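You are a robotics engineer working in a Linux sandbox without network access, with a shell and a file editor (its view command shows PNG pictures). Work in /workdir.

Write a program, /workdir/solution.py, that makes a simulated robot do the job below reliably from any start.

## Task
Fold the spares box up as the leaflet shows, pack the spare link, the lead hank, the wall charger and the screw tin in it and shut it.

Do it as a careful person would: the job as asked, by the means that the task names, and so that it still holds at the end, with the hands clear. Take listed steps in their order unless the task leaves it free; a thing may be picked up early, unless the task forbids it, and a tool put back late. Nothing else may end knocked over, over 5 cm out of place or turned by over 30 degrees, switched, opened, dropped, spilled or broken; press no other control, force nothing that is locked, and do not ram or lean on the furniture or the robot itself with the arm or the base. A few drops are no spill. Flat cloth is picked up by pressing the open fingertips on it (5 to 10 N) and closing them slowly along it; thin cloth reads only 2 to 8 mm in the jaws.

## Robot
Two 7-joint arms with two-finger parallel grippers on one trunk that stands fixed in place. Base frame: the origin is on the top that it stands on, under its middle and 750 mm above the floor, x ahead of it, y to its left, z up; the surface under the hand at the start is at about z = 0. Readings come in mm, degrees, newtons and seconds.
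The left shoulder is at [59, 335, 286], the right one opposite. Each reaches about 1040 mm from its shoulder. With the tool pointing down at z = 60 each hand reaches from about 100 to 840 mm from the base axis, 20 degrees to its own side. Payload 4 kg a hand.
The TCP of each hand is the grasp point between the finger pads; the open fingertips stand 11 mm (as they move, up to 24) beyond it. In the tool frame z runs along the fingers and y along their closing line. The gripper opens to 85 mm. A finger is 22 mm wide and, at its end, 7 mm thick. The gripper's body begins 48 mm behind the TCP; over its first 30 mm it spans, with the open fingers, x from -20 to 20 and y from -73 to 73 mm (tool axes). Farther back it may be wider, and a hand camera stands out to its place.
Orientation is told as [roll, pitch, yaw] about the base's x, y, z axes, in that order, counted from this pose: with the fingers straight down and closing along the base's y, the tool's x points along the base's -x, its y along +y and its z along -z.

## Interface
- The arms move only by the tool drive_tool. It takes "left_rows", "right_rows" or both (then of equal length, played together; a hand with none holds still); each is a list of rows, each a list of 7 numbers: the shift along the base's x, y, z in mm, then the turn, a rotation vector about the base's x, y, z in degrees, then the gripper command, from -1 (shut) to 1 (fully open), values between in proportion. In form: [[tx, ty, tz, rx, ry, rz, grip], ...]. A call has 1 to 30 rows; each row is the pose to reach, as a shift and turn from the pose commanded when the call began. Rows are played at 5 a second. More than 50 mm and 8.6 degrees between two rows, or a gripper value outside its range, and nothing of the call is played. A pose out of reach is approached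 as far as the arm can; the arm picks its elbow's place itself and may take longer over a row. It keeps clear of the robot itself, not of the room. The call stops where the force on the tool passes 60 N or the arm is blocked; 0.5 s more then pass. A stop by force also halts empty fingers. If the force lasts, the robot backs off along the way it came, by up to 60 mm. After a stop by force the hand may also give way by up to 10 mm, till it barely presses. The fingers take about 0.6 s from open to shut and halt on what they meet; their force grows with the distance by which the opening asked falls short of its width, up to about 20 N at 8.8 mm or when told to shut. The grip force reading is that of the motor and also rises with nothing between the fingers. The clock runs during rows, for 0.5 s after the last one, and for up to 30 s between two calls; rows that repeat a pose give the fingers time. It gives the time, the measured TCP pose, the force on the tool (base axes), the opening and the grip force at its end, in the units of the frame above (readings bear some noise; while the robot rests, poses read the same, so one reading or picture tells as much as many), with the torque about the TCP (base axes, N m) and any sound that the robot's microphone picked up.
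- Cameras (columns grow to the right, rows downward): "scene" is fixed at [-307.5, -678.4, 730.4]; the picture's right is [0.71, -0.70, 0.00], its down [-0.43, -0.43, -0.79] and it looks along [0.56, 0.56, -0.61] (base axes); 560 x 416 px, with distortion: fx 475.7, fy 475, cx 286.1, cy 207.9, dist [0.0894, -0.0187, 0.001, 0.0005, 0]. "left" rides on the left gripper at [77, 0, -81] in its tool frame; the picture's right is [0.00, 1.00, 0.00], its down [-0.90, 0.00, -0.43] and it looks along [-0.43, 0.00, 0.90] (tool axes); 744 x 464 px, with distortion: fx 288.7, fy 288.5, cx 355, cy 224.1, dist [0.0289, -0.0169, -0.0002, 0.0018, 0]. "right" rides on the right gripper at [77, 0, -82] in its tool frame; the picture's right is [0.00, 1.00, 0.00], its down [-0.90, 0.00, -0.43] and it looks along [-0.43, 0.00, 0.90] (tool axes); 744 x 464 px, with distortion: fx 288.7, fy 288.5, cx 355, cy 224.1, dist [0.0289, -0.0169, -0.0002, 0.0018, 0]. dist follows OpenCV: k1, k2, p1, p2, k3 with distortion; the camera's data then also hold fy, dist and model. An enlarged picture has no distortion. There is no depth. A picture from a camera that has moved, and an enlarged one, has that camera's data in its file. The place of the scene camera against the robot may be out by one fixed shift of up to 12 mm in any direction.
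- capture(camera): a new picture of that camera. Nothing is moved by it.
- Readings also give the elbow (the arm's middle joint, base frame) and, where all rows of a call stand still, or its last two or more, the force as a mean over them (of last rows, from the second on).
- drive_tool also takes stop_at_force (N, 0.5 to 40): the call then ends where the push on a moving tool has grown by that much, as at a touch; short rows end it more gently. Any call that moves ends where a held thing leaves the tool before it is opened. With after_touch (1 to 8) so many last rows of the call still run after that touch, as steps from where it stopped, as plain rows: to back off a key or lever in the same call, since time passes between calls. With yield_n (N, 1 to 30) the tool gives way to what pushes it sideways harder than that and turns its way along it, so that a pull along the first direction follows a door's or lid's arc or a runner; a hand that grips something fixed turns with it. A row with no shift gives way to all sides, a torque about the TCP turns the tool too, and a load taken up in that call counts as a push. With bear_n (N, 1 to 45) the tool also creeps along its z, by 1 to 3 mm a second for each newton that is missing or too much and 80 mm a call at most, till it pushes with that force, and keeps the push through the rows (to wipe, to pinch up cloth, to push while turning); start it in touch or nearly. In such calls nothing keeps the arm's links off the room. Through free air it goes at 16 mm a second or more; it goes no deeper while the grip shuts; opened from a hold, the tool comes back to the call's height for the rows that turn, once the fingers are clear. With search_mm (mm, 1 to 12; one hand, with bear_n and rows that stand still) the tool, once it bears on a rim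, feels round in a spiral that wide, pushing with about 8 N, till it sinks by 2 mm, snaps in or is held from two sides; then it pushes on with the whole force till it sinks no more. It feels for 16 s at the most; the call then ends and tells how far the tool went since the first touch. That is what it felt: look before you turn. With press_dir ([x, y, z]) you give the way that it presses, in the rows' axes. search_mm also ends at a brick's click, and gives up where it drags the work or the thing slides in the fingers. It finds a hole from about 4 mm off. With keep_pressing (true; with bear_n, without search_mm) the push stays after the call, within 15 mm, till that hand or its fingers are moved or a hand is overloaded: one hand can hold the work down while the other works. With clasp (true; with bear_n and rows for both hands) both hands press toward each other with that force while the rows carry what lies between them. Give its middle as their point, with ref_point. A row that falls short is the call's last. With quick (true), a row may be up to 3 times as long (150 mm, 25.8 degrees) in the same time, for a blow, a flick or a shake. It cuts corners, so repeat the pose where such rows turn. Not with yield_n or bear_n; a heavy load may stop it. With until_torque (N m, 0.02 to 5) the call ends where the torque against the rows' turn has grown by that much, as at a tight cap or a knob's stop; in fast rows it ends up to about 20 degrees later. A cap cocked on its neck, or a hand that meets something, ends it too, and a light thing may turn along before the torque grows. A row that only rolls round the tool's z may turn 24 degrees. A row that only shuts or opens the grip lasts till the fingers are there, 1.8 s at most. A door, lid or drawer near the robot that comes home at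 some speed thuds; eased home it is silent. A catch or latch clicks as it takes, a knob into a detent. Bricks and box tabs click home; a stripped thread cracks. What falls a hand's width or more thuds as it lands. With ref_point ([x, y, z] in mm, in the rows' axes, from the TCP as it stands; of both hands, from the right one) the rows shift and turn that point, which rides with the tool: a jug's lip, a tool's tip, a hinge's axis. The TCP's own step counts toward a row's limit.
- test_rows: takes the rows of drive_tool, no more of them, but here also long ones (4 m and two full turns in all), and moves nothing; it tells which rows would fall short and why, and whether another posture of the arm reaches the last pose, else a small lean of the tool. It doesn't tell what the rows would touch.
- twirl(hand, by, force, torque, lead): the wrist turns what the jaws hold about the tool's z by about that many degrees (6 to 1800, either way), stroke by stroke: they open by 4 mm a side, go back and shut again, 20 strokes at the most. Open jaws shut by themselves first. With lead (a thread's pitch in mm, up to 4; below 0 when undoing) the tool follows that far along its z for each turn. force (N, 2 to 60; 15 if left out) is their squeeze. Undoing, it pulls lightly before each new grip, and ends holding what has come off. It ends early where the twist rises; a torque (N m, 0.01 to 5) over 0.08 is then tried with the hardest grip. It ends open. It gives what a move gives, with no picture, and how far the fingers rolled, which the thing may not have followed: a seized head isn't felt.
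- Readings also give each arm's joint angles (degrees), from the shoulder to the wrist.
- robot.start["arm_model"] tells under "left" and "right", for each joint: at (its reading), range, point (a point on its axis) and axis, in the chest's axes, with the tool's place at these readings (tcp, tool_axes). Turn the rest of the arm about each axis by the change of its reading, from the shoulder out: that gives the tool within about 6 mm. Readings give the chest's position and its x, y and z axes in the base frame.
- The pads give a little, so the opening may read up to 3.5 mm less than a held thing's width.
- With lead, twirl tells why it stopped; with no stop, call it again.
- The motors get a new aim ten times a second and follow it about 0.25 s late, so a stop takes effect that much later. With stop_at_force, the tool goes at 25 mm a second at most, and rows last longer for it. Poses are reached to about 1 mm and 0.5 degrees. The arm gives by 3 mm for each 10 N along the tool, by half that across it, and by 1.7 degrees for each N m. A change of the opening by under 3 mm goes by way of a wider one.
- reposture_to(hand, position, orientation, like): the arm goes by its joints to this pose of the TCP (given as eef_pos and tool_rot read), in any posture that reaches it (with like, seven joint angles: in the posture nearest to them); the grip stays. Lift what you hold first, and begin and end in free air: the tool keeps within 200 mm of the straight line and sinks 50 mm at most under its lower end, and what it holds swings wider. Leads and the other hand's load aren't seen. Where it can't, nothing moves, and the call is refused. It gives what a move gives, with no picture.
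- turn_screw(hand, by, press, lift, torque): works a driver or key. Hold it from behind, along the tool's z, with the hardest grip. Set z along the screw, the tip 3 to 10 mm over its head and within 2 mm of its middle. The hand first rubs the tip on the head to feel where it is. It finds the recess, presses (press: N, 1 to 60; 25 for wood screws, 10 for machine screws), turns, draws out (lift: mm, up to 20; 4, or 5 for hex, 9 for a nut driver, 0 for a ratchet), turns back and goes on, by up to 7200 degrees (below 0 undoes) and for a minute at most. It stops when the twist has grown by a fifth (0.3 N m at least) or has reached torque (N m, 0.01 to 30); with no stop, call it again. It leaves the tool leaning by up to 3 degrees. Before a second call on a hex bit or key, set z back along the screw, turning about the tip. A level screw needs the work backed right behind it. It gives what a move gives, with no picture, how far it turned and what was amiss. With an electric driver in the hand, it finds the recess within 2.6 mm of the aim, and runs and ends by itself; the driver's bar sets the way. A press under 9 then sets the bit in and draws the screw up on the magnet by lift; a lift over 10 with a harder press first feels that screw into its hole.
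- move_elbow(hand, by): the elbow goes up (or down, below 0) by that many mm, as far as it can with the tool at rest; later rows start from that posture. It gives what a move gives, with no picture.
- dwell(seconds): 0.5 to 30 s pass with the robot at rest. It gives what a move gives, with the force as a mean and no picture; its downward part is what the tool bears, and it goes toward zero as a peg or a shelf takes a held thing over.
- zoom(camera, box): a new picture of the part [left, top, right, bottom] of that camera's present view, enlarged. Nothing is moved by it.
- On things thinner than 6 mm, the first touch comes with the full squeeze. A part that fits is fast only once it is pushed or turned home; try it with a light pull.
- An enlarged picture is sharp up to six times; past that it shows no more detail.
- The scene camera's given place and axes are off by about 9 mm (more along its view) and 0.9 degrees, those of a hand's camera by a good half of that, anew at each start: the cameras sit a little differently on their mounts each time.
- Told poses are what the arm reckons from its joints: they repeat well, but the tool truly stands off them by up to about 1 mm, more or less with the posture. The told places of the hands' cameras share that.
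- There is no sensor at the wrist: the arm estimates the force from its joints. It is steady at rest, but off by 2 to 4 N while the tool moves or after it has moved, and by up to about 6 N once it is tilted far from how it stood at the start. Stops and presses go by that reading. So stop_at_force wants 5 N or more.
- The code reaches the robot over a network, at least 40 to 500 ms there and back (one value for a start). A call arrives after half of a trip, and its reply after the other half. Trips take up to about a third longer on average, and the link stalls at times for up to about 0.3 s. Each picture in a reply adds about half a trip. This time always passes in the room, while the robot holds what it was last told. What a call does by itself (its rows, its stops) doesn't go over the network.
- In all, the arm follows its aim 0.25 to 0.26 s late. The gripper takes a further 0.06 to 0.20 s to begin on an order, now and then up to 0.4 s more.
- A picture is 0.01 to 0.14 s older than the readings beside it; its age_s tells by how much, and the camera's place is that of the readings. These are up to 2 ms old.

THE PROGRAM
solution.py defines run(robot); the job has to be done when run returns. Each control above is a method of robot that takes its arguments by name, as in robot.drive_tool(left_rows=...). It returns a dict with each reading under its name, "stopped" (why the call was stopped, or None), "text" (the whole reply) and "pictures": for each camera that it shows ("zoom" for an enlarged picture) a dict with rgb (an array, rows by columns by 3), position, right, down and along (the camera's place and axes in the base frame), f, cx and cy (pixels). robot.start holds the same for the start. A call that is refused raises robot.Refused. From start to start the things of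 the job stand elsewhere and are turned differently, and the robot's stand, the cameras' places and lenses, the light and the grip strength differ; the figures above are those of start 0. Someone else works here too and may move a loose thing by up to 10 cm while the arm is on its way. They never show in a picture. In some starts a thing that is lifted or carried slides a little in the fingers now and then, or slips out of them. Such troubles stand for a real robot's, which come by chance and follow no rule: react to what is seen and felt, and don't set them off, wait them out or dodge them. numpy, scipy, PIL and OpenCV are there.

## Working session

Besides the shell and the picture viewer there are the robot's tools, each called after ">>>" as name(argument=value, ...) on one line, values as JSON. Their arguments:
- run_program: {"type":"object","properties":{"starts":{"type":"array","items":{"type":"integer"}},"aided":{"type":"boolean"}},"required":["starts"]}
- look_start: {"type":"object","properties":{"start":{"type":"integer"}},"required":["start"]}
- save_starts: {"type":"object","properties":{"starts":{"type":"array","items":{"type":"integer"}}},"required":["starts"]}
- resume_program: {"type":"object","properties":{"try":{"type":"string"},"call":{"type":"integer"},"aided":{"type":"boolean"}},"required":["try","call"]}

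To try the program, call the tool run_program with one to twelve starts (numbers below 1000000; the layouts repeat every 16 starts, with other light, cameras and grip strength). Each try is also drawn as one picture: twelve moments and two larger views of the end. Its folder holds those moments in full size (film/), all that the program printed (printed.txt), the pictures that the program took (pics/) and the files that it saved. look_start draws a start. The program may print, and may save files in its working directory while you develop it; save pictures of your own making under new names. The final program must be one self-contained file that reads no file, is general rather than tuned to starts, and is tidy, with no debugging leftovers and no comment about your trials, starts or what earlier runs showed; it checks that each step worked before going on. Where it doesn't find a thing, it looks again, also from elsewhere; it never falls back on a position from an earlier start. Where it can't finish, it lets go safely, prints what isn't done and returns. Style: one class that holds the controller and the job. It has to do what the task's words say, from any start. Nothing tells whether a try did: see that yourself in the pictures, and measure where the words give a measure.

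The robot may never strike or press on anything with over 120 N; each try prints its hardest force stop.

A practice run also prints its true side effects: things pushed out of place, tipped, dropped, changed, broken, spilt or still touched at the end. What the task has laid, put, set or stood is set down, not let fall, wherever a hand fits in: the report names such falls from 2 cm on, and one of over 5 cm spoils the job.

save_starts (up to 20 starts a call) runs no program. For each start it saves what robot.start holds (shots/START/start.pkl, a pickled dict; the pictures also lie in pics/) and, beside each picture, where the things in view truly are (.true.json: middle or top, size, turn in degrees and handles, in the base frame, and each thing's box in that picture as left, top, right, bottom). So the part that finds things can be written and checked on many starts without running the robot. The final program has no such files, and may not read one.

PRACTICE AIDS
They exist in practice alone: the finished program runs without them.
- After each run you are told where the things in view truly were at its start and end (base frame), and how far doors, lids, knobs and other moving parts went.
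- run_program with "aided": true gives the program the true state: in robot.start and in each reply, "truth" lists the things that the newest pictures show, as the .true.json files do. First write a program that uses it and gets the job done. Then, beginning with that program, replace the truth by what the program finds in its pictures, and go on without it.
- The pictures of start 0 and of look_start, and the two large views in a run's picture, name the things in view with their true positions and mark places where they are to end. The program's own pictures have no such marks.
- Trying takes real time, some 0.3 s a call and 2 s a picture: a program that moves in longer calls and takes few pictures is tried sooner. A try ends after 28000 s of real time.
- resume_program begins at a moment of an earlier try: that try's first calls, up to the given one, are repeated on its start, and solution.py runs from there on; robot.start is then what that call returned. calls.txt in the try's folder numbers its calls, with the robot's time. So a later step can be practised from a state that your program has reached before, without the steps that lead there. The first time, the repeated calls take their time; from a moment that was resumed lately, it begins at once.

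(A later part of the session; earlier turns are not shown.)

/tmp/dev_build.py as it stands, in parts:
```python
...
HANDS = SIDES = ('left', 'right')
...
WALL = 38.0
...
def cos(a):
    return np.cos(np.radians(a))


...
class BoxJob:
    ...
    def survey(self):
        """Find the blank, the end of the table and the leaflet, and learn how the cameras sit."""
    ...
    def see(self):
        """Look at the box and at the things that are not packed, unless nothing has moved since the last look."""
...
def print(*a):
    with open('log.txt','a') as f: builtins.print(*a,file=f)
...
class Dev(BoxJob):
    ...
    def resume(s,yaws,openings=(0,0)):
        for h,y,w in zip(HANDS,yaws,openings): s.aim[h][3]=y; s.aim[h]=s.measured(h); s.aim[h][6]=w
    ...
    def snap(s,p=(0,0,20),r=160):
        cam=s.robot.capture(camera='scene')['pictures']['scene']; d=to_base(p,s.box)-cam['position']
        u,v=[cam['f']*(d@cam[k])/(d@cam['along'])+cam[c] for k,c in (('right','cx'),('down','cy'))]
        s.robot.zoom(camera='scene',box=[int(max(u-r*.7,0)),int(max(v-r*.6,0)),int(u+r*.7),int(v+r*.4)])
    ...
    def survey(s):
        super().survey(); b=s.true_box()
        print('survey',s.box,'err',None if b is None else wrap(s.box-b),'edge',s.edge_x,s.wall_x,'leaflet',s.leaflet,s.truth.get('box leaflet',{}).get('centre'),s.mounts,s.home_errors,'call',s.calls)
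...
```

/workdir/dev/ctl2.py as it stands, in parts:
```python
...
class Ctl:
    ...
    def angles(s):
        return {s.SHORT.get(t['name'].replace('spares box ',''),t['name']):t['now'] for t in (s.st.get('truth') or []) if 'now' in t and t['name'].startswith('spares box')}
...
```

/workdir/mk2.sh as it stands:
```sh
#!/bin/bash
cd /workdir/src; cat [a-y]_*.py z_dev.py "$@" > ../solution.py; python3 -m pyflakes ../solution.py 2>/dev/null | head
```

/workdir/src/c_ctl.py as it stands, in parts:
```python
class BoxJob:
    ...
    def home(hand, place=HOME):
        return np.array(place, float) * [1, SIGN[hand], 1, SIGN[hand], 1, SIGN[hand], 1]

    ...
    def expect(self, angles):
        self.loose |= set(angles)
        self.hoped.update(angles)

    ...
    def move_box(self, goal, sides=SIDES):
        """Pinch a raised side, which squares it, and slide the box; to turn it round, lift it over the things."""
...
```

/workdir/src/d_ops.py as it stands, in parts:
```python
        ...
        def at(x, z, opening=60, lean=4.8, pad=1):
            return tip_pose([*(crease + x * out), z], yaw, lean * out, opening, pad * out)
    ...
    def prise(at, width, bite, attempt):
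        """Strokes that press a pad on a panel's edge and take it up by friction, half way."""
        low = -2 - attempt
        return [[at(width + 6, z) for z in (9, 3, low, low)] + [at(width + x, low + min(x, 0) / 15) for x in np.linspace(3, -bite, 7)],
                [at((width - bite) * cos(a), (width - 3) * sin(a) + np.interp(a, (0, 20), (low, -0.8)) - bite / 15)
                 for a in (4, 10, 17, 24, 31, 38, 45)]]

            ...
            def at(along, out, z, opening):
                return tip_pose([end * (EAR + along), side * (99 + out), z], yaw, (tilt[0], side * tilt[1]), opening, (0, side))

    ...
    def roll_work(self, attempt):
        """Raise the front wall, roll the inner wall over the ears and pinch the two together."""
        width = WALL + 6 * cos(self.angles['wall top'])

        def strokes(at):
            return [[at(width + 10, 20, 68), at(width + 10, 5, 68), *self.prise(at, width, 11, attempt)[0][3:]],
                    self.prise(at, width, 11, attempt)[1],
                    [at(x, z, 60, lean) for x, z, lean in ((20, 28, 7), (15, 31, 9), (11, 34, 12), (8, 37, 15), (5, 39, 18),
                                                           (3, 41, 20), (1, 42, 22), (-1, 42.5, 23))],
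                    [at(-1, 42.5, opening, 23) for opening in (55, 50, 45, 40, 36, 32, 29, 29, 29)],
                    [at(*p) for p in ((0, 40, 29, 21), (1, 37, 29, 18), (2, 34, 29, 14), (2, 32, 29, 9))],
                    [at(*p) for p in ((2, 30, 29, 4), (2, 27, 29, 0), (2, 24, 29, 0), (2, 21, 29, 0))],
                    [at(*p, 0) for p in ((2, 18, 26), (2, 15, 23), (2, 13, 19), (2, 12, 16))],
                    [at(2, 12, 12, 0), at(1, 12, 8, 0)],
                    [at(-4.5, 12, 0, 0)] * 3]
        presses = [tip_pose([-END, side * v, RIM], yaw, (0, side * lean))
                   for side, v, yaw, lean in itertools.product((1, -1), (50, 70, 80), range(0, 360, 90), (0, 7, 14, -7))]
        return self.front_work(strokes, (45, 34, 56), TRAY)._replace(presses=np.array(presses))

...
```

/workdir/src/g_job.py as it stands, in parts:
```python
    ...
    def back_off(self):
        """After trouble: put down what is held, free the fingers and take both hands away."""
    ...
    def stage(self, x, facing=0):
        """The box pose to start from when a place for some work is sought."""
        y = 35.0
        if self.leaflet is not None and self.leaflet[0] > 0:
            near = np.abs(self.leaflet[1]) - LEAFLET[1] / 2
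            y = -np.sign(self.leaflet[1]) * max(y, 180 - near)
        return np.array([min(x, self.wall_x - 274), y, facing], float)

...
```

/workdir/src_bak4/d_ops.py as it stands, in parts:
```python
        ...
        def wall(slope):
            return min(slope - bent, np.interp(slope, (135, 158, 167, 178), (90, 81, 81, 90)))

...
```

```bash
cd /workdir; cat src/s241.py; grep -n "def __init__" -A32 src/c_ctl*.py | head -60; awk '/def survey/,/def zzz/' src/f_look.py | head -40; awk '/def see_box/,/def see_things/' src/f_look.py; grep -n "def see(" -A25 src/f_look.py
```

```text
S241={'bal': {'left': [[0.8802614808082581, 1.0, 1.3112096786499023], 0.9756149972095018], 'right': [[0.851922869682312, 1.0, 1.3025435209274292], 1.0027304830656898]}, 'mounts': {'left': [-3.3010370784467296, 1.3652352271547274, 2.7508445821791794, 0.25748237027963505, 0.48378928606608657, -0.10509335613254565], 'right': [0.7667540285824771, 2.042907700815699, -0.6855556603616052, 0.0002515070636704142, -0.05728369124402585, 0.2732976185053218]}, 'home': {'left': [-0.880456370744088, -0.4319152019165908, -0.15736959749648807, -0.13312585478829292, 0.08225472867178643, 0.15123752376675145], 'right': [0.5951391495715003, 0.7443510882608898, 0.6449893285759459, 0.08828719575579261, -0.014543458451408165, -0.01327970460932304]}, 'edge': 484.0, 'leaf': [338.11232049981754, -306.23987510580145, 358.0], 'box': [153.38721900954064, 85.4649766764637, 4.650132356175802], 'ang': {'front wall': 89.5, 'wall top': 89.5, 'inner wall': 89.5, 'back wall': 0.0, 'lid': 0.0, 'lid flap': 91.18263331883465, 'left side': 89.5, 'left front ear': 89.5, 'left back ear': 89.5, 'left lid wing': 47.14301027528982, 'right side': 89.5, 'right front ear': 89.5, 'right back ear': 89.5, 'right lid wing': 39.97206144732177},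 'things': {'spare link': [40, 284, 12], 'lead hank': [253, 256, 28], 'wall charger': [69, -147, 130], 'screw tin': [149, -161, 0]}}
def revive(robot,cls=None):
    c=(cls or Dev)(robot); S=S241
    c.resume((0,0))
    for h in HANDS: c.aim[h]=c.home(h)
    c.balances={h:(np.array(b[0]),b[1]) for h,b in S['bal'].items()}
    c.mounts={h:np.array(m) for h,m in S['mounts'].items()}; c.home_errors={h:np.array(m) for h,m in S['home'].items()}
    c.edge_x=S['edge']; c.wall_x=c.edge_x+14; c.leaflet=np.array(S['leaf'])
    c.box=np.array(S['box']); c.angles=dict(S['ang'])
    c.loose={'left lid wing','right lid wing','lid flap'}
    return c
6:    def __init__(self, robot):
7-        self.robot = robot
8-        self.state = robot.start
9-        self.aim = {}                   # the pose last commanded to each hand
10-        for hand in HANDS:
11-            self.aim[hand] = np.array([0, 0, 0, 0, 0, 0, min(self.state[hand + '_gripper_width'], 85.0)])
12-            self.aim[hand] = self.measured(hand)
13-        self.heard = ''
14-        self.box = None                 # pose of the box
15-        self.angles = dict.fromkeys(CREASES, 0.0)
16-        self.things = {}                # pose of each thing that lies on the table
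17-        self.doubtful = []              # those that showed only faintly
18-        self.leaflet = None
19-        self.wall_x = self.edge_x = np.inf
20-        self.loose = set()              # creases that have been bent and are not locked
21-        self.hoped = {}                 # the angles that the work since the last look should have left
22-        self.seen = None                # the state at the last look
23-        self.balances = {}              # the colour balance of each camera
24-        self.mounts = self.home_errors = dict.fromkeys(HANDS, np.zeros(6))     # the cameras' errors
25-        self.packed = []
26-        self.load = None                # the hand that carries something
27-        self.shunned = []               # grips that have not worked
28-        self.height = TRAVEL_Z          # at which the hands pass over the box
29-        self.berth = 4                  # kept from the stand; it grows when the robot holds a move back
30-
31-    # ------------------------------------------------------------------ moving the arms
32-
33-    def measured(self, hand):
34-        yaw, *lean = yaw_and_lean(Rotation.from_euler('xyz', self.state[hand + '_tool_rot'], degrees=True).as_matrix() @ TOOL_DOWN)
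35-        last = self.aim[hand]
36-        return np.array([*self.state[hand + '_eef_pos'], last[3] + wrap(yaw - last[3]), *lean, last[6]])
37-
38-    def rows(self, hand, poses):
    def survey(self):
        """Find the blank, the end of the table and the leaflet, and learn how the cameras sit."""
        farthest = max(self.aim[hand][0] for hand in HANDS)
        for hand in HANDS:
            self.go(hand, [changed(self.aim[hand], z=max(self.aim[hand][2], HOME[2]))])
        self.go_home()
        views = []
        for place in LOOKOUTS:
            views += self.views_from(place)
            box, _, errors = fit_card(views, seek_box(views, self.angles, range(-180, 180, 4)), self.angles, (16, 12, 8, 5, 3), shift=5)
            if len(views) > 2 and card_score([remounted(view, errors[view.hand]) for view in views], box, self.angles).mean() > 0.4:
                break
        else:
            raise Trouble('the flat blank is not to be seen')
        self.box = box
        self.see_room(views, farthest)
        self.calibrate()
        self.see_room([remounted(view, self.mounts[view.hand]) for view in views], farthest)

    def see_room(self, views, farthest):
        """A wall stands at the table's end, unless a hand has been beyond it."""
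        self.edge_x = seek_edge(views[:2], self.box)
        self.wall_x = self.edge_x + 14 if self.edge_x > farthest else np.inf
        self.leaflet = seek_leaflet(views, self.box, self.edge_x)

    def calibrate(self):
        """Close views of the blank from three sides tell its pose and the errors of the cameras' mounts.
        What is left of the errors at the waiting places is told by a view of it from there."""
        views = []
        for hand, yaw in itertools.product(HANDS, (0, 120, 240)):
            poses = np.array([(x, self.box[1] + y, 190, SIGN[hand] * yaw, 0, 0, 0) for y in (0, 30, -30, 60, -60) for x in (200, 230, 170)])
            rooms = np.minimum(self.room(hand, poses), 20)
            if rooms.max() > 5:
                self.make_way(hand, [poses[rooms.argmax()]])
                self.travel(hand, poses[rooms.argmax()])
                views.append(self.view(hand))
        self.box, _, self.mounts = fit_card(views, self.box, self.angles, (24, 16, 12, 8, 8, 5, 5, 3, 3), shift=5)
        self.go_home()
        views = [self.box_view(view) for view in self.views_from(HOME)]
        self.home_errors = fit_card(views, self.box, self.angles, (12, 8, 5, 3, 3), slip=0, shift=3)[2]
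    def see_box(self, views):
        """Seek the box where it was, then all over the table, then from elsewhere."""
        box, angles, fit = read_box([self.box_view(view) for view in views], self.box, self.angles, self.hoped, self.loose)
        for place in LOOKOUTS:
            if fit < 0.45:
                views = self.views_from(place)
                rough = seek_box(views, self.angles, self.box[2] + np.arange(-180, 180, 4))
                other = read_box(views, rough, self.angles, self.hoped, self.loose)
                box, angles, fit = other if other[2] > fit + 0.1 else (box, angles, fit)
        if fit < 0.25:
            raise Trouble('the box is not to be seen')
        self.box, self.angles, self.hoped = box, angles, {}

    def see_things(self, views):
66:    def see(self):
67-        """Look at the box and at the things that are not packed, unless nothing has moved since the last look."""
68-        self.go_home()
69-        if self.state is not self.seen:
70-            views = self.views_from(HOME)
71-            self.see_box(views)
72-            self.see_things(views)
73-            self.go_home()
74-            self.seen = self.state
75-
76-    def see_box(self, views):
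77-        """Seek the box where it was, then all over the table, then from elsewhere."""
78-        box, angles, fit = read_box([self.box_view(view) for view in views], self.box, self.angles, self.hoped, self.loose)
79-        for place in LOOKOUTS:
80-            if fit < 0.45:
81-                views = self.views_from(place)
82-                rough = seek_box(views, self.angles, self.box[2] + np.arange(-180, 180, 4))
83-                other = read_box(views, rough, self.angles, self.hoped, self.loose)
84-                box, angles, fit = other if other[2] > fit + 0.1 else (box, angles, fit)
85-        if fit < 0.25:
86-            raise Trouble('the box is not to be seen')
87-        self.box, self.angles, self.hoped = box, angles, {}
88-
89-    def see_things(self, views):
90-        """Seek the things that are not packed; those that do not show clearly are sought from elsewhere."""
91-        self.things = {name: self.things[name] for name in self.packed}
```

```bash
cd /workdir; cat > src/t14.py <<'E'
def run(robot):
    if robot.start['time'] > 100:
        r=robot.capture(camera='scene')
        print({t['name']:t.get('now') for t in r.get('truth') or []})
        return
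    c=Dev(robot); c.survey()
    print('S270=',{'bal':{h:[np.array(b[0]).tolist(),float(b[1])] for h,b in c.balances.items()},'mounts':{h:m.tolist() for h,m in c.mounts.items()},'home':{h:m.tolist() for h,m in c.home_errors.items()},'edge':float(c.edge_x),'wall':float(c.wall_x),'leaf':None if c.leaflet is None else np.array(c.leaflet).tolist()})
E
./mk2.sh t14.py
```

```text
(no output)
```

>>> resume_program(try="105_start270", call=1, aided=true)

```text
start 270: the program ran to its end; ended at 101 s after 31 calls; force stops 0; side effects: none; picture: runs/106_start270/film.png
truly, at the start (base frame, mm): spares box middle [186.0, -5.0, 2.0], turned 84.0 degrees; spare link middle [175.0, -209.0, 8.0], turned -147.0 degrees; spares box inside top [185.0, -4.0, 3.0], turned 84.0 degrees; lead hank middle [20.0, -185.0, 11.0], turned -179.0 degrees; wall charger middle [170.0, 177.0, 11.0], turned 86.0 degrees; screw tin middle [118.0, 194.0, 9.0], turned 92.0 degrees; spares box left front ear middle [260.0, -129.0, 2.0], turned to 0.0 degrees (shut 90.0, open 0.0); spares box inner wall middle [316.0, -19.0, 2.0], turned to 0.0 degrees (shut 90.0, open 0.0); spares box wall top middle [294.0, -16.0, 2.0], turned to -0.0 degrees (shut 90.0, open 0.0); spares box right front ear middle [285.0, 101.0, 2.0], turned to 0.0 degrees (shut 90.0, open 0.0); spares box front wall middle [272.0, -14.0, 2.0], turned to -0.0 degrees (shut 90.0, open 0.0); spares box left side middle [174.0, -120.0, 2.0], turned to 0.0 degrees (shut 90.0, open 0.0); spares box right side middle [199.0, 110.0, 2.0], turned to 0.0 degrees (shut 90.0, open 0.0); spares box left back ear middle [90.0, -110.0, 2.0], turned to 0.0 degrees (shut 90.0, open 0.0)
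truly, at the end (base frame, mm): spares box middle [186.0, -5.0, 2.0], turned 84.0 degrees; spare link middle [175.0, -209.0, 8.0], turned -147.0 degrees; spares box inside top [185.0, -4.0, 3.0], turned 84.0 degrees; lead hank middle [20.0, -185.0, 11.0], turned -179.0 degrees; wall charger middle [170.0, 177.0, 11.0], turned 86.0 degrees; screw tin middle [118.0, 194.0, 9.0], turned 92.0 degrees; spares box right side middle [199.0, 110.0, 2.0], turned to 0.0 degrees (shut 90.0, open 0.0); spares box left side middle [174.0, -120.0, 2.0], turned to 0.0 degrees (shut 90.0, open 0.0); spares box left front ear middle [260.0, -129.0, 2.0], turned to 0.0 degrees (shut 90.0, open 0.0); spares box right front ear middle [285.0, 101.0, 2.0], turned to 0.0 degrees (shut 90.0, open 0.0); spares box right back ear middle [114.0, 119.0, 2.0], turned to 0.0 degrees (shut 90.0, open 0.0); spares box left back ear middle [90.0, -110.0, 2.0], turned to 0.0 degrees (shut 90.0, open 0.0); spares box front wall middle [272.0, -14.0, 2.0], turned to -0.0 degrees (shut 90.0, open 0.0); spares box wall top middle [294.0, -16.0, 2.0], turned to -0.0 degrees (shut 90.0, open 0.0); spares box right lid wing middle [30.0, 119.0, 2.0], turned to 0.0 degrees (shut 90.0, open 0.0); spares box inner wall middle [316.0, -19.0, 2.0], turned to 0.0 degrees (shut 90.0, open 0.0)
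truly, parts that move: spares box left front ear turns from 90 (shut) to 0 (open) degrees: 0 at the start, 0 to 0 on the way, 0 at the end; spares box inner wall turns from 90 (shut) to 0 (open) degrees: 0 at the start, 0 to 0 on the way, 0 at the end; spares box wall top turns from 90 (shut) to 0 (open) degrees: -0 at the start, -0 to -0 on the way, -0 at the end; spares box right front ear turns from 90 (shut) to 0 (open) degrees: 0 at the start, 0 to 0 on the way, 0 at the end; spares box front wall turns from 90 (shut) to 0 (open) degrees: -0 at the start, -0 to -0 on the way, -0 at the end; spares box left side turns from 90 (shut) to 0 (open) degrees: 0 at the start, 0 to 0 on the way, 0 at the end; spares box right side turns from 90 (shut) to 0 (open) degrees: 0 at the start, 0 to 0 on the way, 0 at the end; spares box left back ear turns from 90 (shut) to 0 (open) degrees: 0 at the start, 0 to 0 on the way, 0 at the end
```

>>> resume_program(try="105_start270", call=248, aided=true)

```text
start 270: the program ran to its end; ended at 678 s after 1 calls; force stops 0; side effects: none; picture: runs/107_start270/film.png
truly, at the start (base frame, mm): spares box middle [186.0, -5.0, 2.0], turned 84.0 degrees; spare link middle [175.0, -209.0, 8.0], turned -147.0 degrees; spares box inside top [185.0, -4.0, 3.0], turned 84.0 degrees; lead hank middle [20.0, -185.0, 11.0], turned -179.0 degrees; wall charger middle [170.0, 177.0, 11.0], turned 86.0 degrees; screw tin middle [118.0, 194.0, 9.0], turned 92.0 degrees; spares box left front ear middle [260.0, -129.0, 2.0], turned to 0.0 degrees (shut 90.0, open 0.0); spares box inner wall middle [316.0, -19.0, 2.0], turned to 0.0 degrees (shut 90.0, open 0.0); spares box wall top middle [294.0, -16.0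, 2.0], turned to -0.0 degrees (shut 90.0, open 0.0); spares box right front ear middle [285.0, 101.0, 2.0], turned to 0.0 degrees (shut 90.0, open 0.0); spares box front wall middle [272.0, -14.0, 2.0], turned to -0.0 degrees (shut 90.0, open 0.0); spares box left side middle [174.0, -120.0, 2.0], turned to 0.0 degrees (shut 90.0, open 0.0); spares box right side middle [199.0, 110.0, 2.0], turned to 0.0 degrees (shut 90.0, open 0.0); spares box left back ear middle [90.0, -110.0, 2.0], turned to 0.0 degrees (shut 90.0, open 0.0)
truly, at the end (base frame, mm): spares box middle [215.0, 38.0, 2.0], turned 91.0 degrees; spare link middle [175.0, -209.0, 8.0], turned -147.0 degrees; spares box inside top [213.0, 38.0, 3.0], turned 91.0 degrees; lead hank middle [20.0, -185.0, 11.0], turned -179.0 degrees; wall charger middle [191.0, 233.0, 11.0], turned 87.0 degrees; screw tin middle [248.0, 285.0, 9.0], turned 153.0 degrees; spares box right side middle [213.0, 142.0, 19.0], turned to 69.3 degrees (shut 90.0, open 0.0); spares box right back ear middle [150.0, 120.0, 27.0], turned to 90.4 degrees (shut 90.0, open 0.0); spares box right front ear middle [278.0, 121.0, 27.0], turned to 85.2 degrees (shut 90.0, open 0.0); spares box left side middle [217.0, -65.0, 19.0], turned to 69.5 degrees (shut 90.0, open 0.0); spares box left back ear middle [154.0, -46.0, 27.0], turned to 90.9 degrees (shut 90.0, open 0.0); spares box left front ear middle [281.0, -42.0, 27.0], turned to 85.4 degrees (shut 90.0, open 0.0); spares box inner wall middle [323.0, 40.0, 28.0], turned to 4.0 degrees (shut 90.0, open 0.0); spares box back wall middle [129.0, 37.0, 2.0], turned to 0.1 degrees (shut 90.0, open 0.0); spares box right lid wing middle [44.0, 141.0, 2.0], turned to 0.0 degrees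 (shut 90.0, open 0.0); spares box front wall middle [300.0, 40.0, 2.0], turned to 1.2 degrees (shut 90.0, open 0.0)
truly, parts that move: spares box left front ear turns from 90 (shut) to 0 (open) degrees: 0 at the start, -71.9 to 163.8 on the way, 85.4 at the end; spares box inner wall turns from 90 (shut) to 0 (open) degrees: 0 at the start, 0 to 16.3 on the way, 4 at the end; spares box wall top turns from 90 (shut) to 0 (open) degrees: -0 at the start, -0 to 151.2 on the way, 77.3 at the end; spares box right front ear turns from 90 (shut) to 0 (open) degrees: 0 at the start, -74.7 to 163.3 on the way, 85.2 at the end; spares box front wall turns from 90 (shut) to 0 (open) degrees: -0 at the start, -0.3 to 7 on the way, 1.2 at the end; spares box left side turns from 90 (shut) to 0 (open) degrees: 0 at the start, 0 to 159.8 on the way, 69.5 at the end; spares box right side turns from 90 (shut) to 0 (open) degrees: 0 at the start, 0 to 160.4 on the way, 69.3 at the end; spares box left back ear turns from 90 (shut) to 0 (open) degrees: 0 at the start, -71.8 to 172 on the way, 90.9 at the end
```

```bash
cd /workdir; cp src_bak12/final_v6.py solution.py; ls -td runs/* | head -3; for d in $(ls -td runs/* | head -2); do tail -n 3 $d/log.txt; done
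```

```text
runs/107_start270
runs/106_start270
runs/105_start270
{'spares box': None, 'spare link': None, 'spares box inside': None, 'lead hank': None, 'wall charger': None, 'screw tin': None, 'spares box right side': 69.3, 'spares box right back ear': 90.4, 'spares box right front ear': 85.2, 'spares box left side': 69.5, 'spares box left back ear': 90.9, 'spares box left front ear': 85.4, 'spares box inner wall': 4.0, 'spares box back wall': 0.1, 'spares box right lid wing': 0.0, 'spares box front wall': 1.2}
  98 r swing True [ 200.    -4.2  190.  -240. ] -> [ 210. -190.  330.   -0.   12.   -0.] dt 16.1 e [ 0.4  0.4  0.2  0.  -0.2  0.1] dq [-0. -0. -0. -0.  0.  0.  0.]
survey [187.1  -4.6 173.8] err [ 0.6  0.4 -0. ] edge 344.0 inf leaflet [-125.1  336.2  178. ] None {'left': array([  1.1,  -3.4, -10.8,   0.1,   0. ,  -0.3]), 'right': array([-3.7,  0.4,  2.8,  0.6, -0.2,  0.2])} {'left': array([-0.8,  0.4,  1.3,  0. ,  0. , -0. ]), 'right': array([ 0.8,  0. ,  1.1,  0.1, -0. ,  0. ])} call 31
S270= {'bal': {'left': [[0.8563336730003357, 1.0, 1.251229166984558], 0.9885904533387169], 'right': [[0.8751167058944702, 1.0, 1.2258700132369995], 1.145751226214488]}, 'mounts': {'left': [1.1385765715120546, -3.4350343751867625, -10.803653104351715, 0.07077250176864386, 0.039163914739813184, -0.3246473015988335], 'right': [-3.6696206290790476, 0.3772214515581557, 2.7975150429535605, 0.596082336457995, -0.20998354477719985, 0.21803703171188663]}, 'home': {'left': [-0.8360940756109638, 0.3601716099960285, 1.3099449548075657, 0.026061395580539683, 0.006655212240115316, -0.024489232533726684], 'right': [0.7558380776101599, 0.029913091975138334, 1.0505976560989234, 0.0547154510481168, -0.0061191834333369855, 0.03275539621044238]}, 'edge': 344.0, 'wall': inf, 'leaf': [-125.1123204998175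, 336.2398751058015, 178.0]}
```

```bash
cd /workdir; grep '^S270' runs/106_start270/log.txt | sed 's/S270= /S270=/; s/: inf/: np.inf/' > src/s270.py; cat >> src/s270.py <<'E'
def revive(robot,cls=None):
    c=(cls or Dev)(robot); S=S270
    c.resume((0,0))
    for h in HANDS: c.aim[h]=c.home(h)
    c.balances={h:(np.array(b[0]),b[1]) for h,b in S['bal'].items()}
    c.mounts={h:np.array(m) for h,m in S['mounts'].items()}; c.home_errors={h:np.array(m) for h,m in S['home'].items()}
    c.edge_x=S['edge']; c.wall_x=S['wall']; c.leaflet=np.array(S['leaf'])
    c.box=np.array([215,38,181.])
    c.angles.update({'left side':69,'right side':69,'left front ear':80,'right front ear':80,'left back ear':90,'right back ear':90})
    c.loose={k for k,v in c.angles.items() if v}
    c.things={'spare link':np.array([175,-209,-147.]),'lead hank':np.array([20,-185,-179.]),'wall charger':np.array([191,233,87.]),'screw tin':np.array([248,285,0.])}
    c.expect({'front wall': 0, 'wall top': 3, 'inner wall': 80})
    return c
E
cat > src/t15.py <<'E'
class D(Dev):
    def perform(s,*a):
        s.spy=True
        try: return super().perform(*a)
        finally: s.spy=False
def run(robot):
    c=revive(robot,D)
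    c.see()
    for attempt in range(2):
        try:
            if not attempt:
                for side in SIDES:
                    c.move_box(c.box,[side]); c.see()
            c.perform(c.roll_work(attempt), c.stage(222,180))
            print('ROLLED'); break
        except Trouble as t:
            print('TROUBLE',t); c.snap((-66,0,30),60)
            if attempt: break
            c.back_off(); c.see()
E
./mk2.sh s270.py t15.py
```

```text
(no output)
```

>>> resume_program(try="105_start270", call=248, aided=true)

```text
start 270: the program ran to its end; ended at 925 s after 111 calls; force stops 1, the hardest at 65 N; side effects: spares is still touched; spares inner is still touched; spares left front ear is still touched; picture: runs/108_start270/film.png
truly, at the start (base frame, mm): spares box middle [186.0, -5.0, 2.0], turned 84.0 degrees; spare link middle [175.0, -209.0, 8.0], turned -147.0 degrees; spares box inside top [185.0, -4.0, 3.0], turned 84.0 degrees; lead hank middle [20.0, -185.0, 11.0], turned -179.0 degrees; wall charger middle [170.0, 177.0, 11.0], turned 86.0 degrees; screw tin middle [118.0, 194.0, 9.0], turned 92.0 degrees; spares box left front ear middle [260.0, -129.0, 2.0], turned to 0.0 degrees (shut 90.0, open 0.0); spares box inner wall middle [316.0, -19.0, 2.0], turned to 0.0 degrees (shut 90.0, open 0.0); spares box wall top middle [294.0, -16.0, 2.0], turned to -0.0 degrees (shut 90.0, open 0.0); spares box right front ear middle [285.0, 101.0, 2.0], turned to 0.0 degrees (shut 90.0, open 0.0); spares box front wall middle [272.0, -14.0, 2.0], turned to -0.0 degrees (shut 90.0, open 0.0); spares box left side middle [174.0, -120.0, 2.0], turned to 0.0 degrees (shut 90.0, open 0.0); spares box right side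 middle [199.0, 110.0, 2.0], turned to 0.0 degrees (shut 90.0, open 0.0); spares box left back ear middle [90.0, -110.0, 2.0], turned to 0.0 degrees (shut 90.0, open 0.0)
truly, at the end (base frame, mm): spares box middle [214.0, 39.0, 1.0], turned 91.0 degrees; spare link middle [175.0, -209.0, 8.0], turned -147.0 degrees; spares box inside top [212.0, 39.0, 3.0], turned 91.0 degrees; lead hank middle [20.0, -185.0, 11.0], turned -179.0 degrees; wall charger middle [191.0, 233.0, 11.0], turned 87.0 degrees; screw tin middle [248.0, 285.0, 9.0], turned 153.0 degrees; spares box left front ear middle [280.0, -32.0, 20.0], turned to 85.6 degrees (shut 90.0, open 0.0); spares box inner wall middle [295.0, 41.0, 29.0], turned to -0.4 degrees (shut 90.0, open 0.0); spares box left back ear middle [152.0, -36.0, 20.0], turned to 90.8 degrees (shut 90.0, open 0.0); spares box wall top middle [313.0, 41.0, 16.0], turned to 126.3 degrees (shut 90.0, open 0.0); spares box front wall middle [299.0, 41.0, 8.0], turned to 19.9 degrees (shut 90.0, open 0.0); spares box back wall middle [128.0, 37.0, 1.0], turned to 0.2 degrees (shut 90.0, open 0.0); spares box left side middle [216.0, -57.0, 21.0], turned to 91.6 degrees (shut 90.0, open 0.0); spares box right back ear middle [149.0, 112.0, 20.0], turned to 90.3 degrees (shut 90.0, open 0.0); spares box right side middle [212.0, 135.0, 21.0], turned to 91.2 degrees (shut 90.0, open 0.0); spares box right front ear middle [277.0, 113.0, 20.0], turned to 86.4 degrees (shut 90.0, open 0.0)
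truly, parts that move: spares box left front ear turns from 90 (shut) to 0 (open) degrees: 0 at the start, 0 to 90.3 on the way, 85.6 at the end; spares box inner wall turns from 90 (shut) to 0 (open) degrees: 0 at the start, -0.4 to 22.6 on the way, -0.4 at the end; spares box wall top turns from 90 (shut) to 0 (open) degrees: -0 at the start, -0 to 126.3 on the way, 126.3 at the end; spares box right front ear turns from 90 (shut) to 0 (open) degrees: 0 at the start, 0 to 90.3 on the way, 86.4 at the end; spares box front wall turns from 90 (shut) to 0 (open) degrees: -0 at the start, -0 to 71.3 on the way, 19.9 at the end; spares box left side turns from 90 (shut) to 0 (open) degrees: 0 at the start, 0 to 91.7 on the way, 91.6 at the end; spares box right side turns from 90 (shut) to 0 (open) degrees: 0 at the start, 0 to 91.7 on the way, 91.2 at the end; spares box left back ear turns from 90 (shut) to 0 (open) degrees: 0 at the start, 0 to 90.9 on the way, 90.8 at the end
```

```bash
cd /workdir; cp src_bak12/final_v6.py solution.py; d=$(ls -td runs/* | head -1); echo $d; grep -v swing $d/log.txt | cut -c1-200 | grep -v '^[a-z_ ]*:' | head -120
```

```text
runs/108_start270
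  seen [215.1  38.1 181. ] err [ 0.3 -0.3 -0.2] q 0.80 h1=5/1 h3=80/4 SL=70/70 eLF=86/85 eLB=91/91 SR=70/69 eRF=87/85 eRB=90/90
  move box [215.1  38.1 181. ] -> [215.1  38.1 181. ] ['left']
 699 l p(35,101,136) e(0,0,-0) F(0,1,1) w36 g0   >> SL=70 SR=69 eLB=91 eLF=85 eRB=90 eRF=85 h2=77 h3=4 box[ 214.6   38.4 -178.7]
 701 l p(36,101,36) e(1,-0,-0) F(0,0,1) w36 g0   >> 
 703 l p(35,96,36) e(0,-0,0) F(0,0,1) w3 g26   >> SL=90
 704 l p(35,96,36) e(0,0,0) F(0,1,1) w3 g26   >> 
 706 l p(35,102,36) e(0,0,-0) F(1,0,0) w36 g0   >> SL=82
 708 l p(35,101,140) e(-0,-1,0) F(2,0,-0) w0 g25   >> 
  seen [214.8  37.8 181.2] err [-0.   0.2  0. ] q 0.80 h1=4/1 h2=5/77 h3=80/4 SL=82/82 eLF=87/85 eLB=91/91 SR=71/69 eRF=86/85 eRB=91/90
  move box [214.8  37.8 181.2] -> [214.8  37.8 181.2] ['right']
 745 r p(35,-101,136) e(-0,0,-0) F(-1,-1,-1) w36 g0   >> 
 747 r p(35,-102,36) e(-0,-1,0) F(0,-1,-1) w36 g0   >> 
 748 r p(35,-96,36) e(0,0,0) F(-0,-2,-1) w3 g25   >> SR=90
 750 r p(35,-96,36) e(0,0,0) F(-0,-2,-2) w3 g26   >> 
 751 r p(35,-101,36) e(-0,0,0) F(-1,-1,-1) w36 g0   >> SR=83
 754 r p(36,-101,140) e(1,0,0) F(-1,-1,-1) w0 g25   >> 
  seen [215.3  39.9 181.4] err [0.1 0.3 0.2] q 0.78 h1=4/1 h2=5/77 h3=80/4 SL=82/82 eLF=87/85 eLB=91/91 SR=85/83 eRF=87/85 eRB=91/90
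  cast right start [-88.1  56.   39.7  90.   -4.8   0.   68. ] hold [ 24.6  21.7  26.  270.   16.   -8.    0. ] press [-66.6 -85.8  64.4  90.    0.  -14.    0. ] box [215.3  39.9 181.4] cpu 3.6
 788 l p(25,21,126) e(0,-0,0) F(1,1,1) w0 g25   >> 
 792 l p(26,22,28) e(1,0,9) F(4,-2,28) w0 g21   >> 
 793 l p(26,22,28) e(1,0,11) F(5,-2,31) w0 g21   >> 
 803 r p(-88,56,39) e(-0,0,-1) F(-1,0,-1) w68 g0   >> 
 807 r p(-76,55,21) e(-5,-1,3) F(-7,-1,2) w62 g4   >> h2=85
 810 r p(-65,56,49) e(-3,-0,0) F(-6,-2,-1) w61 g2   >> h1=44
 812 r p(-47,56,73) e(-2,-0,1) F(-4,-1,3) w61 g2   >> h1=71 h2=83
 816 r p(-63,56,72) e(-1,-0,2) F(-2,-1,3) w29 g1   >> h2=86
 818 r p(-61,56,64) e(-3,-0,6) F(-5,0,14) w30 g1   >> SL=90 SR=90 eLF=88 eRF=88 h1=65 h2=101 h3=7
 820 r p(-56,55,63) e(-2,-1,18) F(2,6,42) w32 g9   >> eLF=90 eRF=90 h2=91 h3=23
 822 r p(-55,55,66) e(0,0,0) F(2,1,7) w16 g0 stopped in row 4 (right hand): the force on the tool passed its limit   >> h1=63 h2=95 h3=17
TROUBLE stopped in row 4 (right hand): the force on the tool passed its limit at 65 N (the readings are from after the stop); the commanded pose is now the measured one
right joints allow a turn about the tool's z of: [260.0, -210.0]
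stopped in row 4 (right hand): the force on the tool passed its limit at 65 N (the readings are from after the stop); the commanded pose is now the measured one
 826 r p(-55,55,67) e(0,0,1) F(-0,0,-1) w51 g0   >> SL=82 SR=83 eLF=86 eRF=85 h1=38 h2=83 h3=9
 828 r p(-56,56,138) e(-1,1,-2) F(-1,-1,-1) w51 g0   >> h2=78
 830 l p(26,22,140) e(0,1,-0) F(0,1,0) w0 g25   >> 
REFUSED reposture_to it found no way there; nothing moved
  seen [215.5  39.5 181.4] err [0.3 0.1 0.1] q 0.82 h1=39/38 h2=85/78 h3=0/9 SL=82/82 eLF=87/86 eLB=91/91 SR=85/83 eRF=86/85 eRB=90/90
  cast right start [-82.6  56.   39.7  90.   -4.8   0.   68. ] hold [ 24.6  21.7  26.  270.   16.   -8.    0. ] press [-66.6 -85.8  64.4  90.    0.  -14.    0. ] box [215.5  39.5 181.4] cpu 3.4
 879 l p(25,22,126) e(0,-0,-0) F(1,-0,0) w0 g25   >> 
 882 l p(25,22,28) e(-0,0,9) F(3,-1,28) w0 g20   >> 
 884 l p(25,22,28) e(0,0,11) F(4,-2,35) w0 g21   >> 
 894 r p(-83,56,39) e(-0,-0,-0) F(0,-2,0) w69 g0   >> 
 897 r p(-69,55,21) e(-4,-1,3) F(-6,-2,6) w62 g4   >> 
 900 r p(-58,56,45) e(-0,-0,0) F(-3,-0,-2) w61 g1   >> h1=59
 903 r p(-46,56,73) e(-0,-0,2) F(-2,-1,1) w61 g2   >> h1=71 h2=82
 906 r p(-62,55,72) e(-1,-1,2) F(-2,-2,4) w29 g1   >> h1=67 h2=86
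 908 r p(-61,55,64) e(-3,-1,7) F(-2,1,16) w30 g3   >> SL=90 SR=90 h1=58 h2=101
 910 r p(-59,55,60) e(-4,-1,15) F(-5,3,33) w34 g12   >> eLF=88 eRF=88 h2=106 h3=5
 912 r p(-74,55,48) e(-14,-1,12) F(-18,2,24) w24 g24   >> SL=92 SR=92 h1=21 h2=126 h3=-0
 914 r p(-75,55,48) e(-11,-1,12) F(-15,3,23) w24 g31   >> 
 916 r p(-75,55,48) e(-13,-1,12) F(-17,3,23) w23 g30   >> 
 919 r p(-75,55,48) e(-12,-1,12) F(-17,3,23) w23 g30   >> 
 921 r p(-74,55,48) e(-12,-1,12) F(-16,3,24) w23 g30   >> 
 924 r p(-74,55,48) e(-12,-1,12) F(-16,3,24) w23 g29   >> eLF=86
TROUBLE the inner wall has not rolled over
```

```bash
cd /workdir; python3 - <<'E'
import glob
f=glob.glob('src/d_ops*.py')[0]; s=open(f).read()
old=s[s.index("        width = WALL + 6 * cos(self.angles['wall top'])\n"):s.index("                    [at(*p) for p in ((2, 30, 29, 4)")]
new='''        width = WALL + 6 * cos(self.angles['wall top'])
        top = np.interp(self.angles['wall top'], (45, 70), (42.5, 32))      # the outer pad must not slip over a wall top that is bent

        def strokes(at):
            return [[at(width + 10, 20, 68), at(width + 10, 5, 68), *self.prise(at, width, 11, attempt)[0][3:]],
                    self.prise(at, width, 11, attempt)[1],
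                    [at(x, min(z, top), 60, lean) for x, z, lean in ((20, 28, 7), (15, 31, 9), (11, 34, 12), (8, 37, 15), (5, 39, 18),
                                                                     (3, 41, 20), (1, 42, 22), (-1, 42.5, 23))],
                    [at(-1, top, opening, 23) for opening in (55, 50, 45, 40, 36, 32, 29, 29, 29)],
                    [at(x, min(z, top), 29, lean) for x, z, lean in ((0, 40, 21), (1, 37, 18), (2, 34, 14), (2, 32, 9))],
'''
open(f,'w').write(s.replace(old,new))
E
cat > src/t15.py <<'E'
class D(Dev):
    def perform(s,*a):
        s.spy=True
        try: return super().perform(*a)
        finally: s.spy=False
def run(robot):
    c=revive(robot,D)
    c.see()
    try:
        for side in SIDES:
            c.move_box(c.box,[side]); c.see()
        c.angles.update({'wall top':77,'inner wall':4})
        c.perform(c.roll_work(1), c.stage(222,180))
        print('ROLLED')
    except Trouble as t:
        print('TROUBLE',t); c.snap((-66,0,30),60)
E
./mk2.sh s270.py t15.py
```

```text
(no output)
```

>>> resume_program(try="105_start270", call=248, aided=true)

```text
start 270: the program ran to its end; ended at 834 s after 71 calls; force stops 0; side effects: spares is still touched; spares front is still touched; spares inner is still touched; picture: runs/109_start270/film.png
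truly, at the start (base frame, mm): spares box middle [186.0, -5.0, 2.0], turned 84.0 degrees; spare link middle [175.0, -209.0, 8.0], turned -147.0 degrees; spares box inside top [185.0, -4.0, 3.0], turned 84.0 degrees; lead hank middle [20.0, -185.0, 11.0], turned -179.0 degrees; wall charger middle [170.0, 177.0, 11.0], turned 86.0 degrees; screw tin middle [118.0, 194.0, 9.0], turned 92.0 degrees; spares box left front ear middle [260.0, -129.0, 2.0], turned to 0.0 degrees (shut 90.0, open 0.0); spares box inner wall middle [316.0, -19.0, 2.0], turned to 0.0 degrees (shut 90.0, open 0.0); spares box wall top middle [294.0, -16.0, 2.0], turned to -0.0 degrees (shut 90.0, open 0.0); spares box right front ear middle [285.0, 101.0, 2.0], turned to 0.0 degrees (shut 90.0, open 0.0); spares box front wall middle [272.0, -14.0, 2.0], turned to -0.0 degrees (shut 90.0, open 0.0); spares box left side middle [174.0, -120.0, 2.0], turned to 0.0 degrees (shut 90.0, open 0.0); spares box right side middle [199.0, 110.0, 2.0], turned to 0.0 degrees (shut 90.0, open 0.0); spares box left back ear middle [90.0, -110.0, 2.0], turned to 0.0 degrees (shut 90.0, open 0.0)
truly, at the end (base frame, mm): spares box middle [217.0, 39.0, 1.0], turned 92.0 degrees; spare link middle [175.0, -209.0, 8.0], turned -147.0 degrees; spares box inside top [215.0, 39.0, 3.0], turned 92.0 degrees; lead hank middle [20.0, -185.0, 11.0], turned -179.0 degrees; wall charger middle [191.0, 233.0, 11.0], turned 87.0 degrees; screw tin middle [248.0, 285.0, 9.0], turned 153.0 degrees; spares box left front ear middle [283.0, -32.0, 20.0], turned to 88.1 degrees (shut 90.0, open 0.0); spares box inner wall middle [272.0, 40.0, 39.0], turned to 20.7 degrees (shut 90.0, open 0.0); spares box wall top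 middle [294.0, 41.0, 38.0], turned to 92.0 degrees (shut 90.0, open 0.0); spares box front wall middle [290.0, 41.0, 19.0], turned to 68.0 degrees (shut 90.0, open 0.0); spares box left back ear middle [156.0, -38.0, 20.0], turned to 90.9 degrees (shut 90.0, open 0.0); spares box back wall middle [131.0, 36.0, 1.0], turned to 0.2 degrees (shut 90.0, open 0.0); spares box left side middle [219.0, -58.0, 21.0], turned to 90.2 degrees (shut 90.0, open 0.0); spares box right back ear middle [152.0, 112.0, 20.0], turned to 90.3 degrees (shut 90.0, open 0.0); spares box right side middle [214.0, 135.0, 21.0], turned to 90.2 degrees (shut 90.0, open 0.0); spares box right front ear middle [279.0, 113.0, 20.0], turned to 88.1 degrees (shut 90.0, open 0.0)
truly, parts that move: spares box left front ear turns from 90 (shut) to 0 (open) degrees: 0 at the start, 0 to 97.5 on the way, 88.1 at the end; spares box inner wall turns from 90 (shut) to 0 (open) degrees: 0 at the start, 0 to 20.7 on the way, 20.7 at the end; spares box wall top turns from 90 (shut) to 0 (open) degrees: -0 at the start, -0 to 93.9 on the way, 92 at the end; spares box right front ear turns from 90 (shut) to 0 (open) degrees: 0 at the start, 0 to 94.7 on the way, 88.1 at the end; spares box front wall turns from 90 (shut) to 0 (open) degrees: -0 at the start, -0 to 85.8 on the way, 68 at the end; spares box left side turns from 90 (shut) to 0 (open) degrees: 0 at the start, 0 to 90.2 on the way, 90.2 at the end; spares box right side turns from 90 (shut) to 0 (open) degrees: 0 at the start, 0 to 90.2 on the way, 90.2 at the end; spares box left back ear turns from 90 (shut) to 0 (open) degrees: 0 at the start, 0 to 90.9 on the way, 90.9 at the end
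```

```bash
cd /workdir; cp src_bak12/final_v6.py solution.py; d=$(ls -td runs/* | head -1); echo $d; grep -v swing $d/log.txt | cut -c1-200 | grep -v '^[a-z_ ]*:' | tail -n +18 | head -60
```

```text
runs/109_start270
  cast right start [-83.5  56.   39.7  90.   -4.8   0.   68. ] hold [ 24.6  21.7  26.  270.   16.   -8.    0. ] press [-66.6 -85.8  64.4  90.    0.  -14.    0. ] box [216.2  40.1 181.3] cpu 3.4
 788 l p(25,21,126) e(0,-1,-0) F(1,1,1) w0 g25   >> 
 791 l p(25,21,28) e(0,-0,9) F(4,-3,28) w0 g21   >> 
 793 l p(25,21,28) e(0,-0,11) F(4,-4,32) w0 g21   >> 
 803 r p(-83,56,40) e(0,-0,-0) F(-1,-0,-1) w68 g0   >> 
 806 r p(-75,55,21) e(-9,-1,3) F(-14,-0,2) w63 g8   >> h2=87
 809 r p(-64,55,47) e(-6,-1,2) F(-10,-1,1) w62 g6   >> h1=44
 812 r p(-48,56,63) e(-3,-0,2) F(-6,-2,3) w61 g3   >> eLF=98 eRF=95 h1=86 h2=72
 815 r p(-63,56,60) e(-2,-0,1) F(-3,-0,0) w48 g27   >> eLF=86 eRF=86 h1=73 h2=85 h3=7
 817 r p(-58,56,56) e(0,-0,-1) F(-1,-2,1) w47 g25   >> SL=89 SR=89 eLF=89 eRF=89 h2=94 h3=10
 819 r p(-55,56,53) e(-1,-0,8) F(1,2,18) w47 g25   >> h3=18
 821 r p(-56,55,44) e(5,-1,7) F(12,1,20) w47 g30   >> 
 823 r p(-57,55,43) e(7,-1,7) F(16,1,18) w47 g30   >> 
 825 r p(-58,54,43) e(5,-2,7) F(12,2,17) w46 g30   >> h1=70 h3=20 box[ 216.4   38.6 -178.6]
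 827 r p(-58,54,43) e(4,-2,7) F(10,1,16) w46 g30   >> 
 830 r p(-59,54,42) e(3,-2,6) F(9,1,15) w46 g29   >> 
 832 r p(-59,54,42) e(3,-2,6) F(8,1,14) w46 g30   >> h1=68
TROUBLE the inner wall has not rolled over
```

```bash
cd /workdir; python3 - <<'E'
import glob
f=glob.glob('src/d_ops*.py')[0]; s=open(f).read()
old=s[s.index("        top = np.interp(self.angles['wall top']"):s.index("                    [at(*p) for p in ((2, 30, 29, 4)")]
new='''        top = np.interp(self.angles['wall top'], (45, 70), (42.5, 35))

        def strokes(at):
            def low(x, z, opening, lean):
                """The outer pad stays under a wall top that is bent already; more lean keeps the inner one over the inner wall."""
                return at(x, min(z, top), opening, lean + 1.5 * max(z - top, 0))

            return [[at(width + 10, 20, 68), at(width + 10, 5, 68), *self.prise(at, width, 11, attempt)[0][3:]],
                    self.prise(at, width, 11, attempt)[1],
                    [low(x, z, 60, lean) for x, z, lean in ((20, 28, 7), (15, 31, 9), (11, 34, 12), (8, 37, 15), (5, 39, 18),
                                                            (3, 41, 20), (1, 42, 22), (-1, 42.5, 23))],
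                    [low(-1, 42.5, opening, 23) for opening in (55, 50, 45, 40, 36, 32, 29, 29, 29)],
                    [low(*p) for p in ((0, 40, 29, 21), (1, 37, 29, 18), (2, 34, 29, 14), (2, 32, 29, 9))],
'''
open(f,'w').write(s.replace(old,new))
E
./mk2.sh s270.py t15.py
```

```text
(no output)
```

>>> resume_program(try="105_start270", call=248, aided=true)

```text
start 270: the program ran to its end; ended at 885 s after 110 calls; force stops 0; side effects: spares front is still touched; spares inner is still touched; spares roll is still touched; picture: runs/110_start270/film.png
truly, at the start (base frame, mm): spares box middle [186.0, -5.0, 2.0], turned 84.0 degrees; spare link middle [175.0, -209.0, 8.0], turned -147.0 degrees; spares box inside top [185.0, -4.0, 3.0], turned 84.0 degrees; lead hank middle [20.0, -185.0, 11.0], turned -179.0 degrees; wall charger middle [170.0, 177.0, 11.0], turned 86.0 degrees; screw tin middle [118.0, 194.0, 9.0], turned 92.0 degrees; spares box left front ear middle [260.0, -129.0, 2.0], turned to 0.0 degrees (shut 90.0, open 0.0); spares box inner wall middle [316.0, -19.0, 2.0], turned to 0.0 degrees (shut 90.0, open 0.0); spares box wall top middle [294.0, -16.0, 2.0], turned to -0.0 degrees (shut 90.0, open 0.0); spares box right front ear middle [285.0, 101.0, 2.0], turned to 0.0 degrees (shut 90.0, open 0.0); spares box front wall middle [272.0, -14.0, 2.0], turned to -0.0 degrees (shut 90.0, open 0.0); spares box left side middle [174.0, -120.0, 2.0], turned to 0.0 degrees (shut 90.0, open 0.0); spares box right side middle [199.0, 110.0, 2.0], turned to 0.0 degrees (shut 90.0, open 0.0); spares box left back ear middle [90.0, -110.0, 2.0], turned to 0.0 degrees (shut 90.0, open 0.0)
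truly, at the end (base frame, mm): spares box middle [220.0, 38.0, 1.0], turned 90.0 degrees; spare link middle [175.0, -209.0, 8.0], turned -147.0 degrees; spares box inside top [218.0, 38.0, 3.0], turned 90.0 degrees; lead hank middle [20.0, -185.0, 11.0], turned -179.0 degrees; wall charger middle [191.0, 233.0, 11.0], turned 87.0 degrees; screw tin middle [248.0, 285.0, 9.0], turned 153.0 degrees; spares box left front ear middle [283.0, -34.0, 20.0], turned to 89.4 degrees (shut 90.0, open 0.0); spares box right front ear middle [284.0, 111.0, 20.0], turned to 89.4 degrees (shut 90.0, open 0.0); spares box wall top middle [284.0, 38.0, 39.0], turned to 97.3 degrees (shut 90.0, open 0.0); spares box inner wall middle [273.0, 38.0, 22.0], turned to 59.4 degrees (shut 90.0, open 0.0); spares box front wall middle [287.0, 38.0, 21.0], turned to 88.2 degrees (shut 90.0, open 0.0); spares box right side middle [220.0, 134.0, 21.0], turned to 91.4 degrees (shut 90.0, open 0.0); spares box left side middle [220.0, -58.0, 21.0], turned to 91.3 degrees (shut 90.0, open 0.0); spares box right back ear middle [157.0, 113.0, 20.0], turned to 90.2 degrees (shut 90.0, open 0.0); spares box left back ear middle [157.0, -36.0, 20.0], turned to 90.8 degrees (shut 90.0, open 0.0); spares box back wall middle [134.0, 39.0, 2.0], turned to 0.0 degrees (shut 90.0, open 0.0)
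truly, parts that move: spares box left front ear turns from 90 (shut) to 0 (open) degrees: 0 at the start, 0 to 97 on the way, 89.4 at the end; spares box inner wall turns from 90 (shut) to 0 (open) degrees: 0 at the start, 0 to 61.8 on the way, 59.4 at the end; spares box wall top turns from 90 (shut) to 0 (open) degrees: -0 at the start, -0 to 98.8 on the way, 97.3 at the end; spares box right front ear turns from 90 (shut) to 0 (open) degrees: 0 at the start, 0 to 96.9 on the way, 89.4 at the end; spares box front wall turns from 90 (shut) to 0 (open) degrees: -0 at the start, -0 to 88.4 on the way, 88.2 at the end; spares box left side turns from 90 (shut) to 0 (open) degrees: 0 at the start, 0 to 92 on the way, 91.3 at the end; spares box right side turns from 90 (shut) to 0 (open) degrees: 0 at the start, 0 to 92 on the way, 91.4 at the end; spares box left back ear turns from 90 (shut) to 0 (open) degrees: 0 at the start, 0 to 90.9 on the way, 90.8 at the end
```

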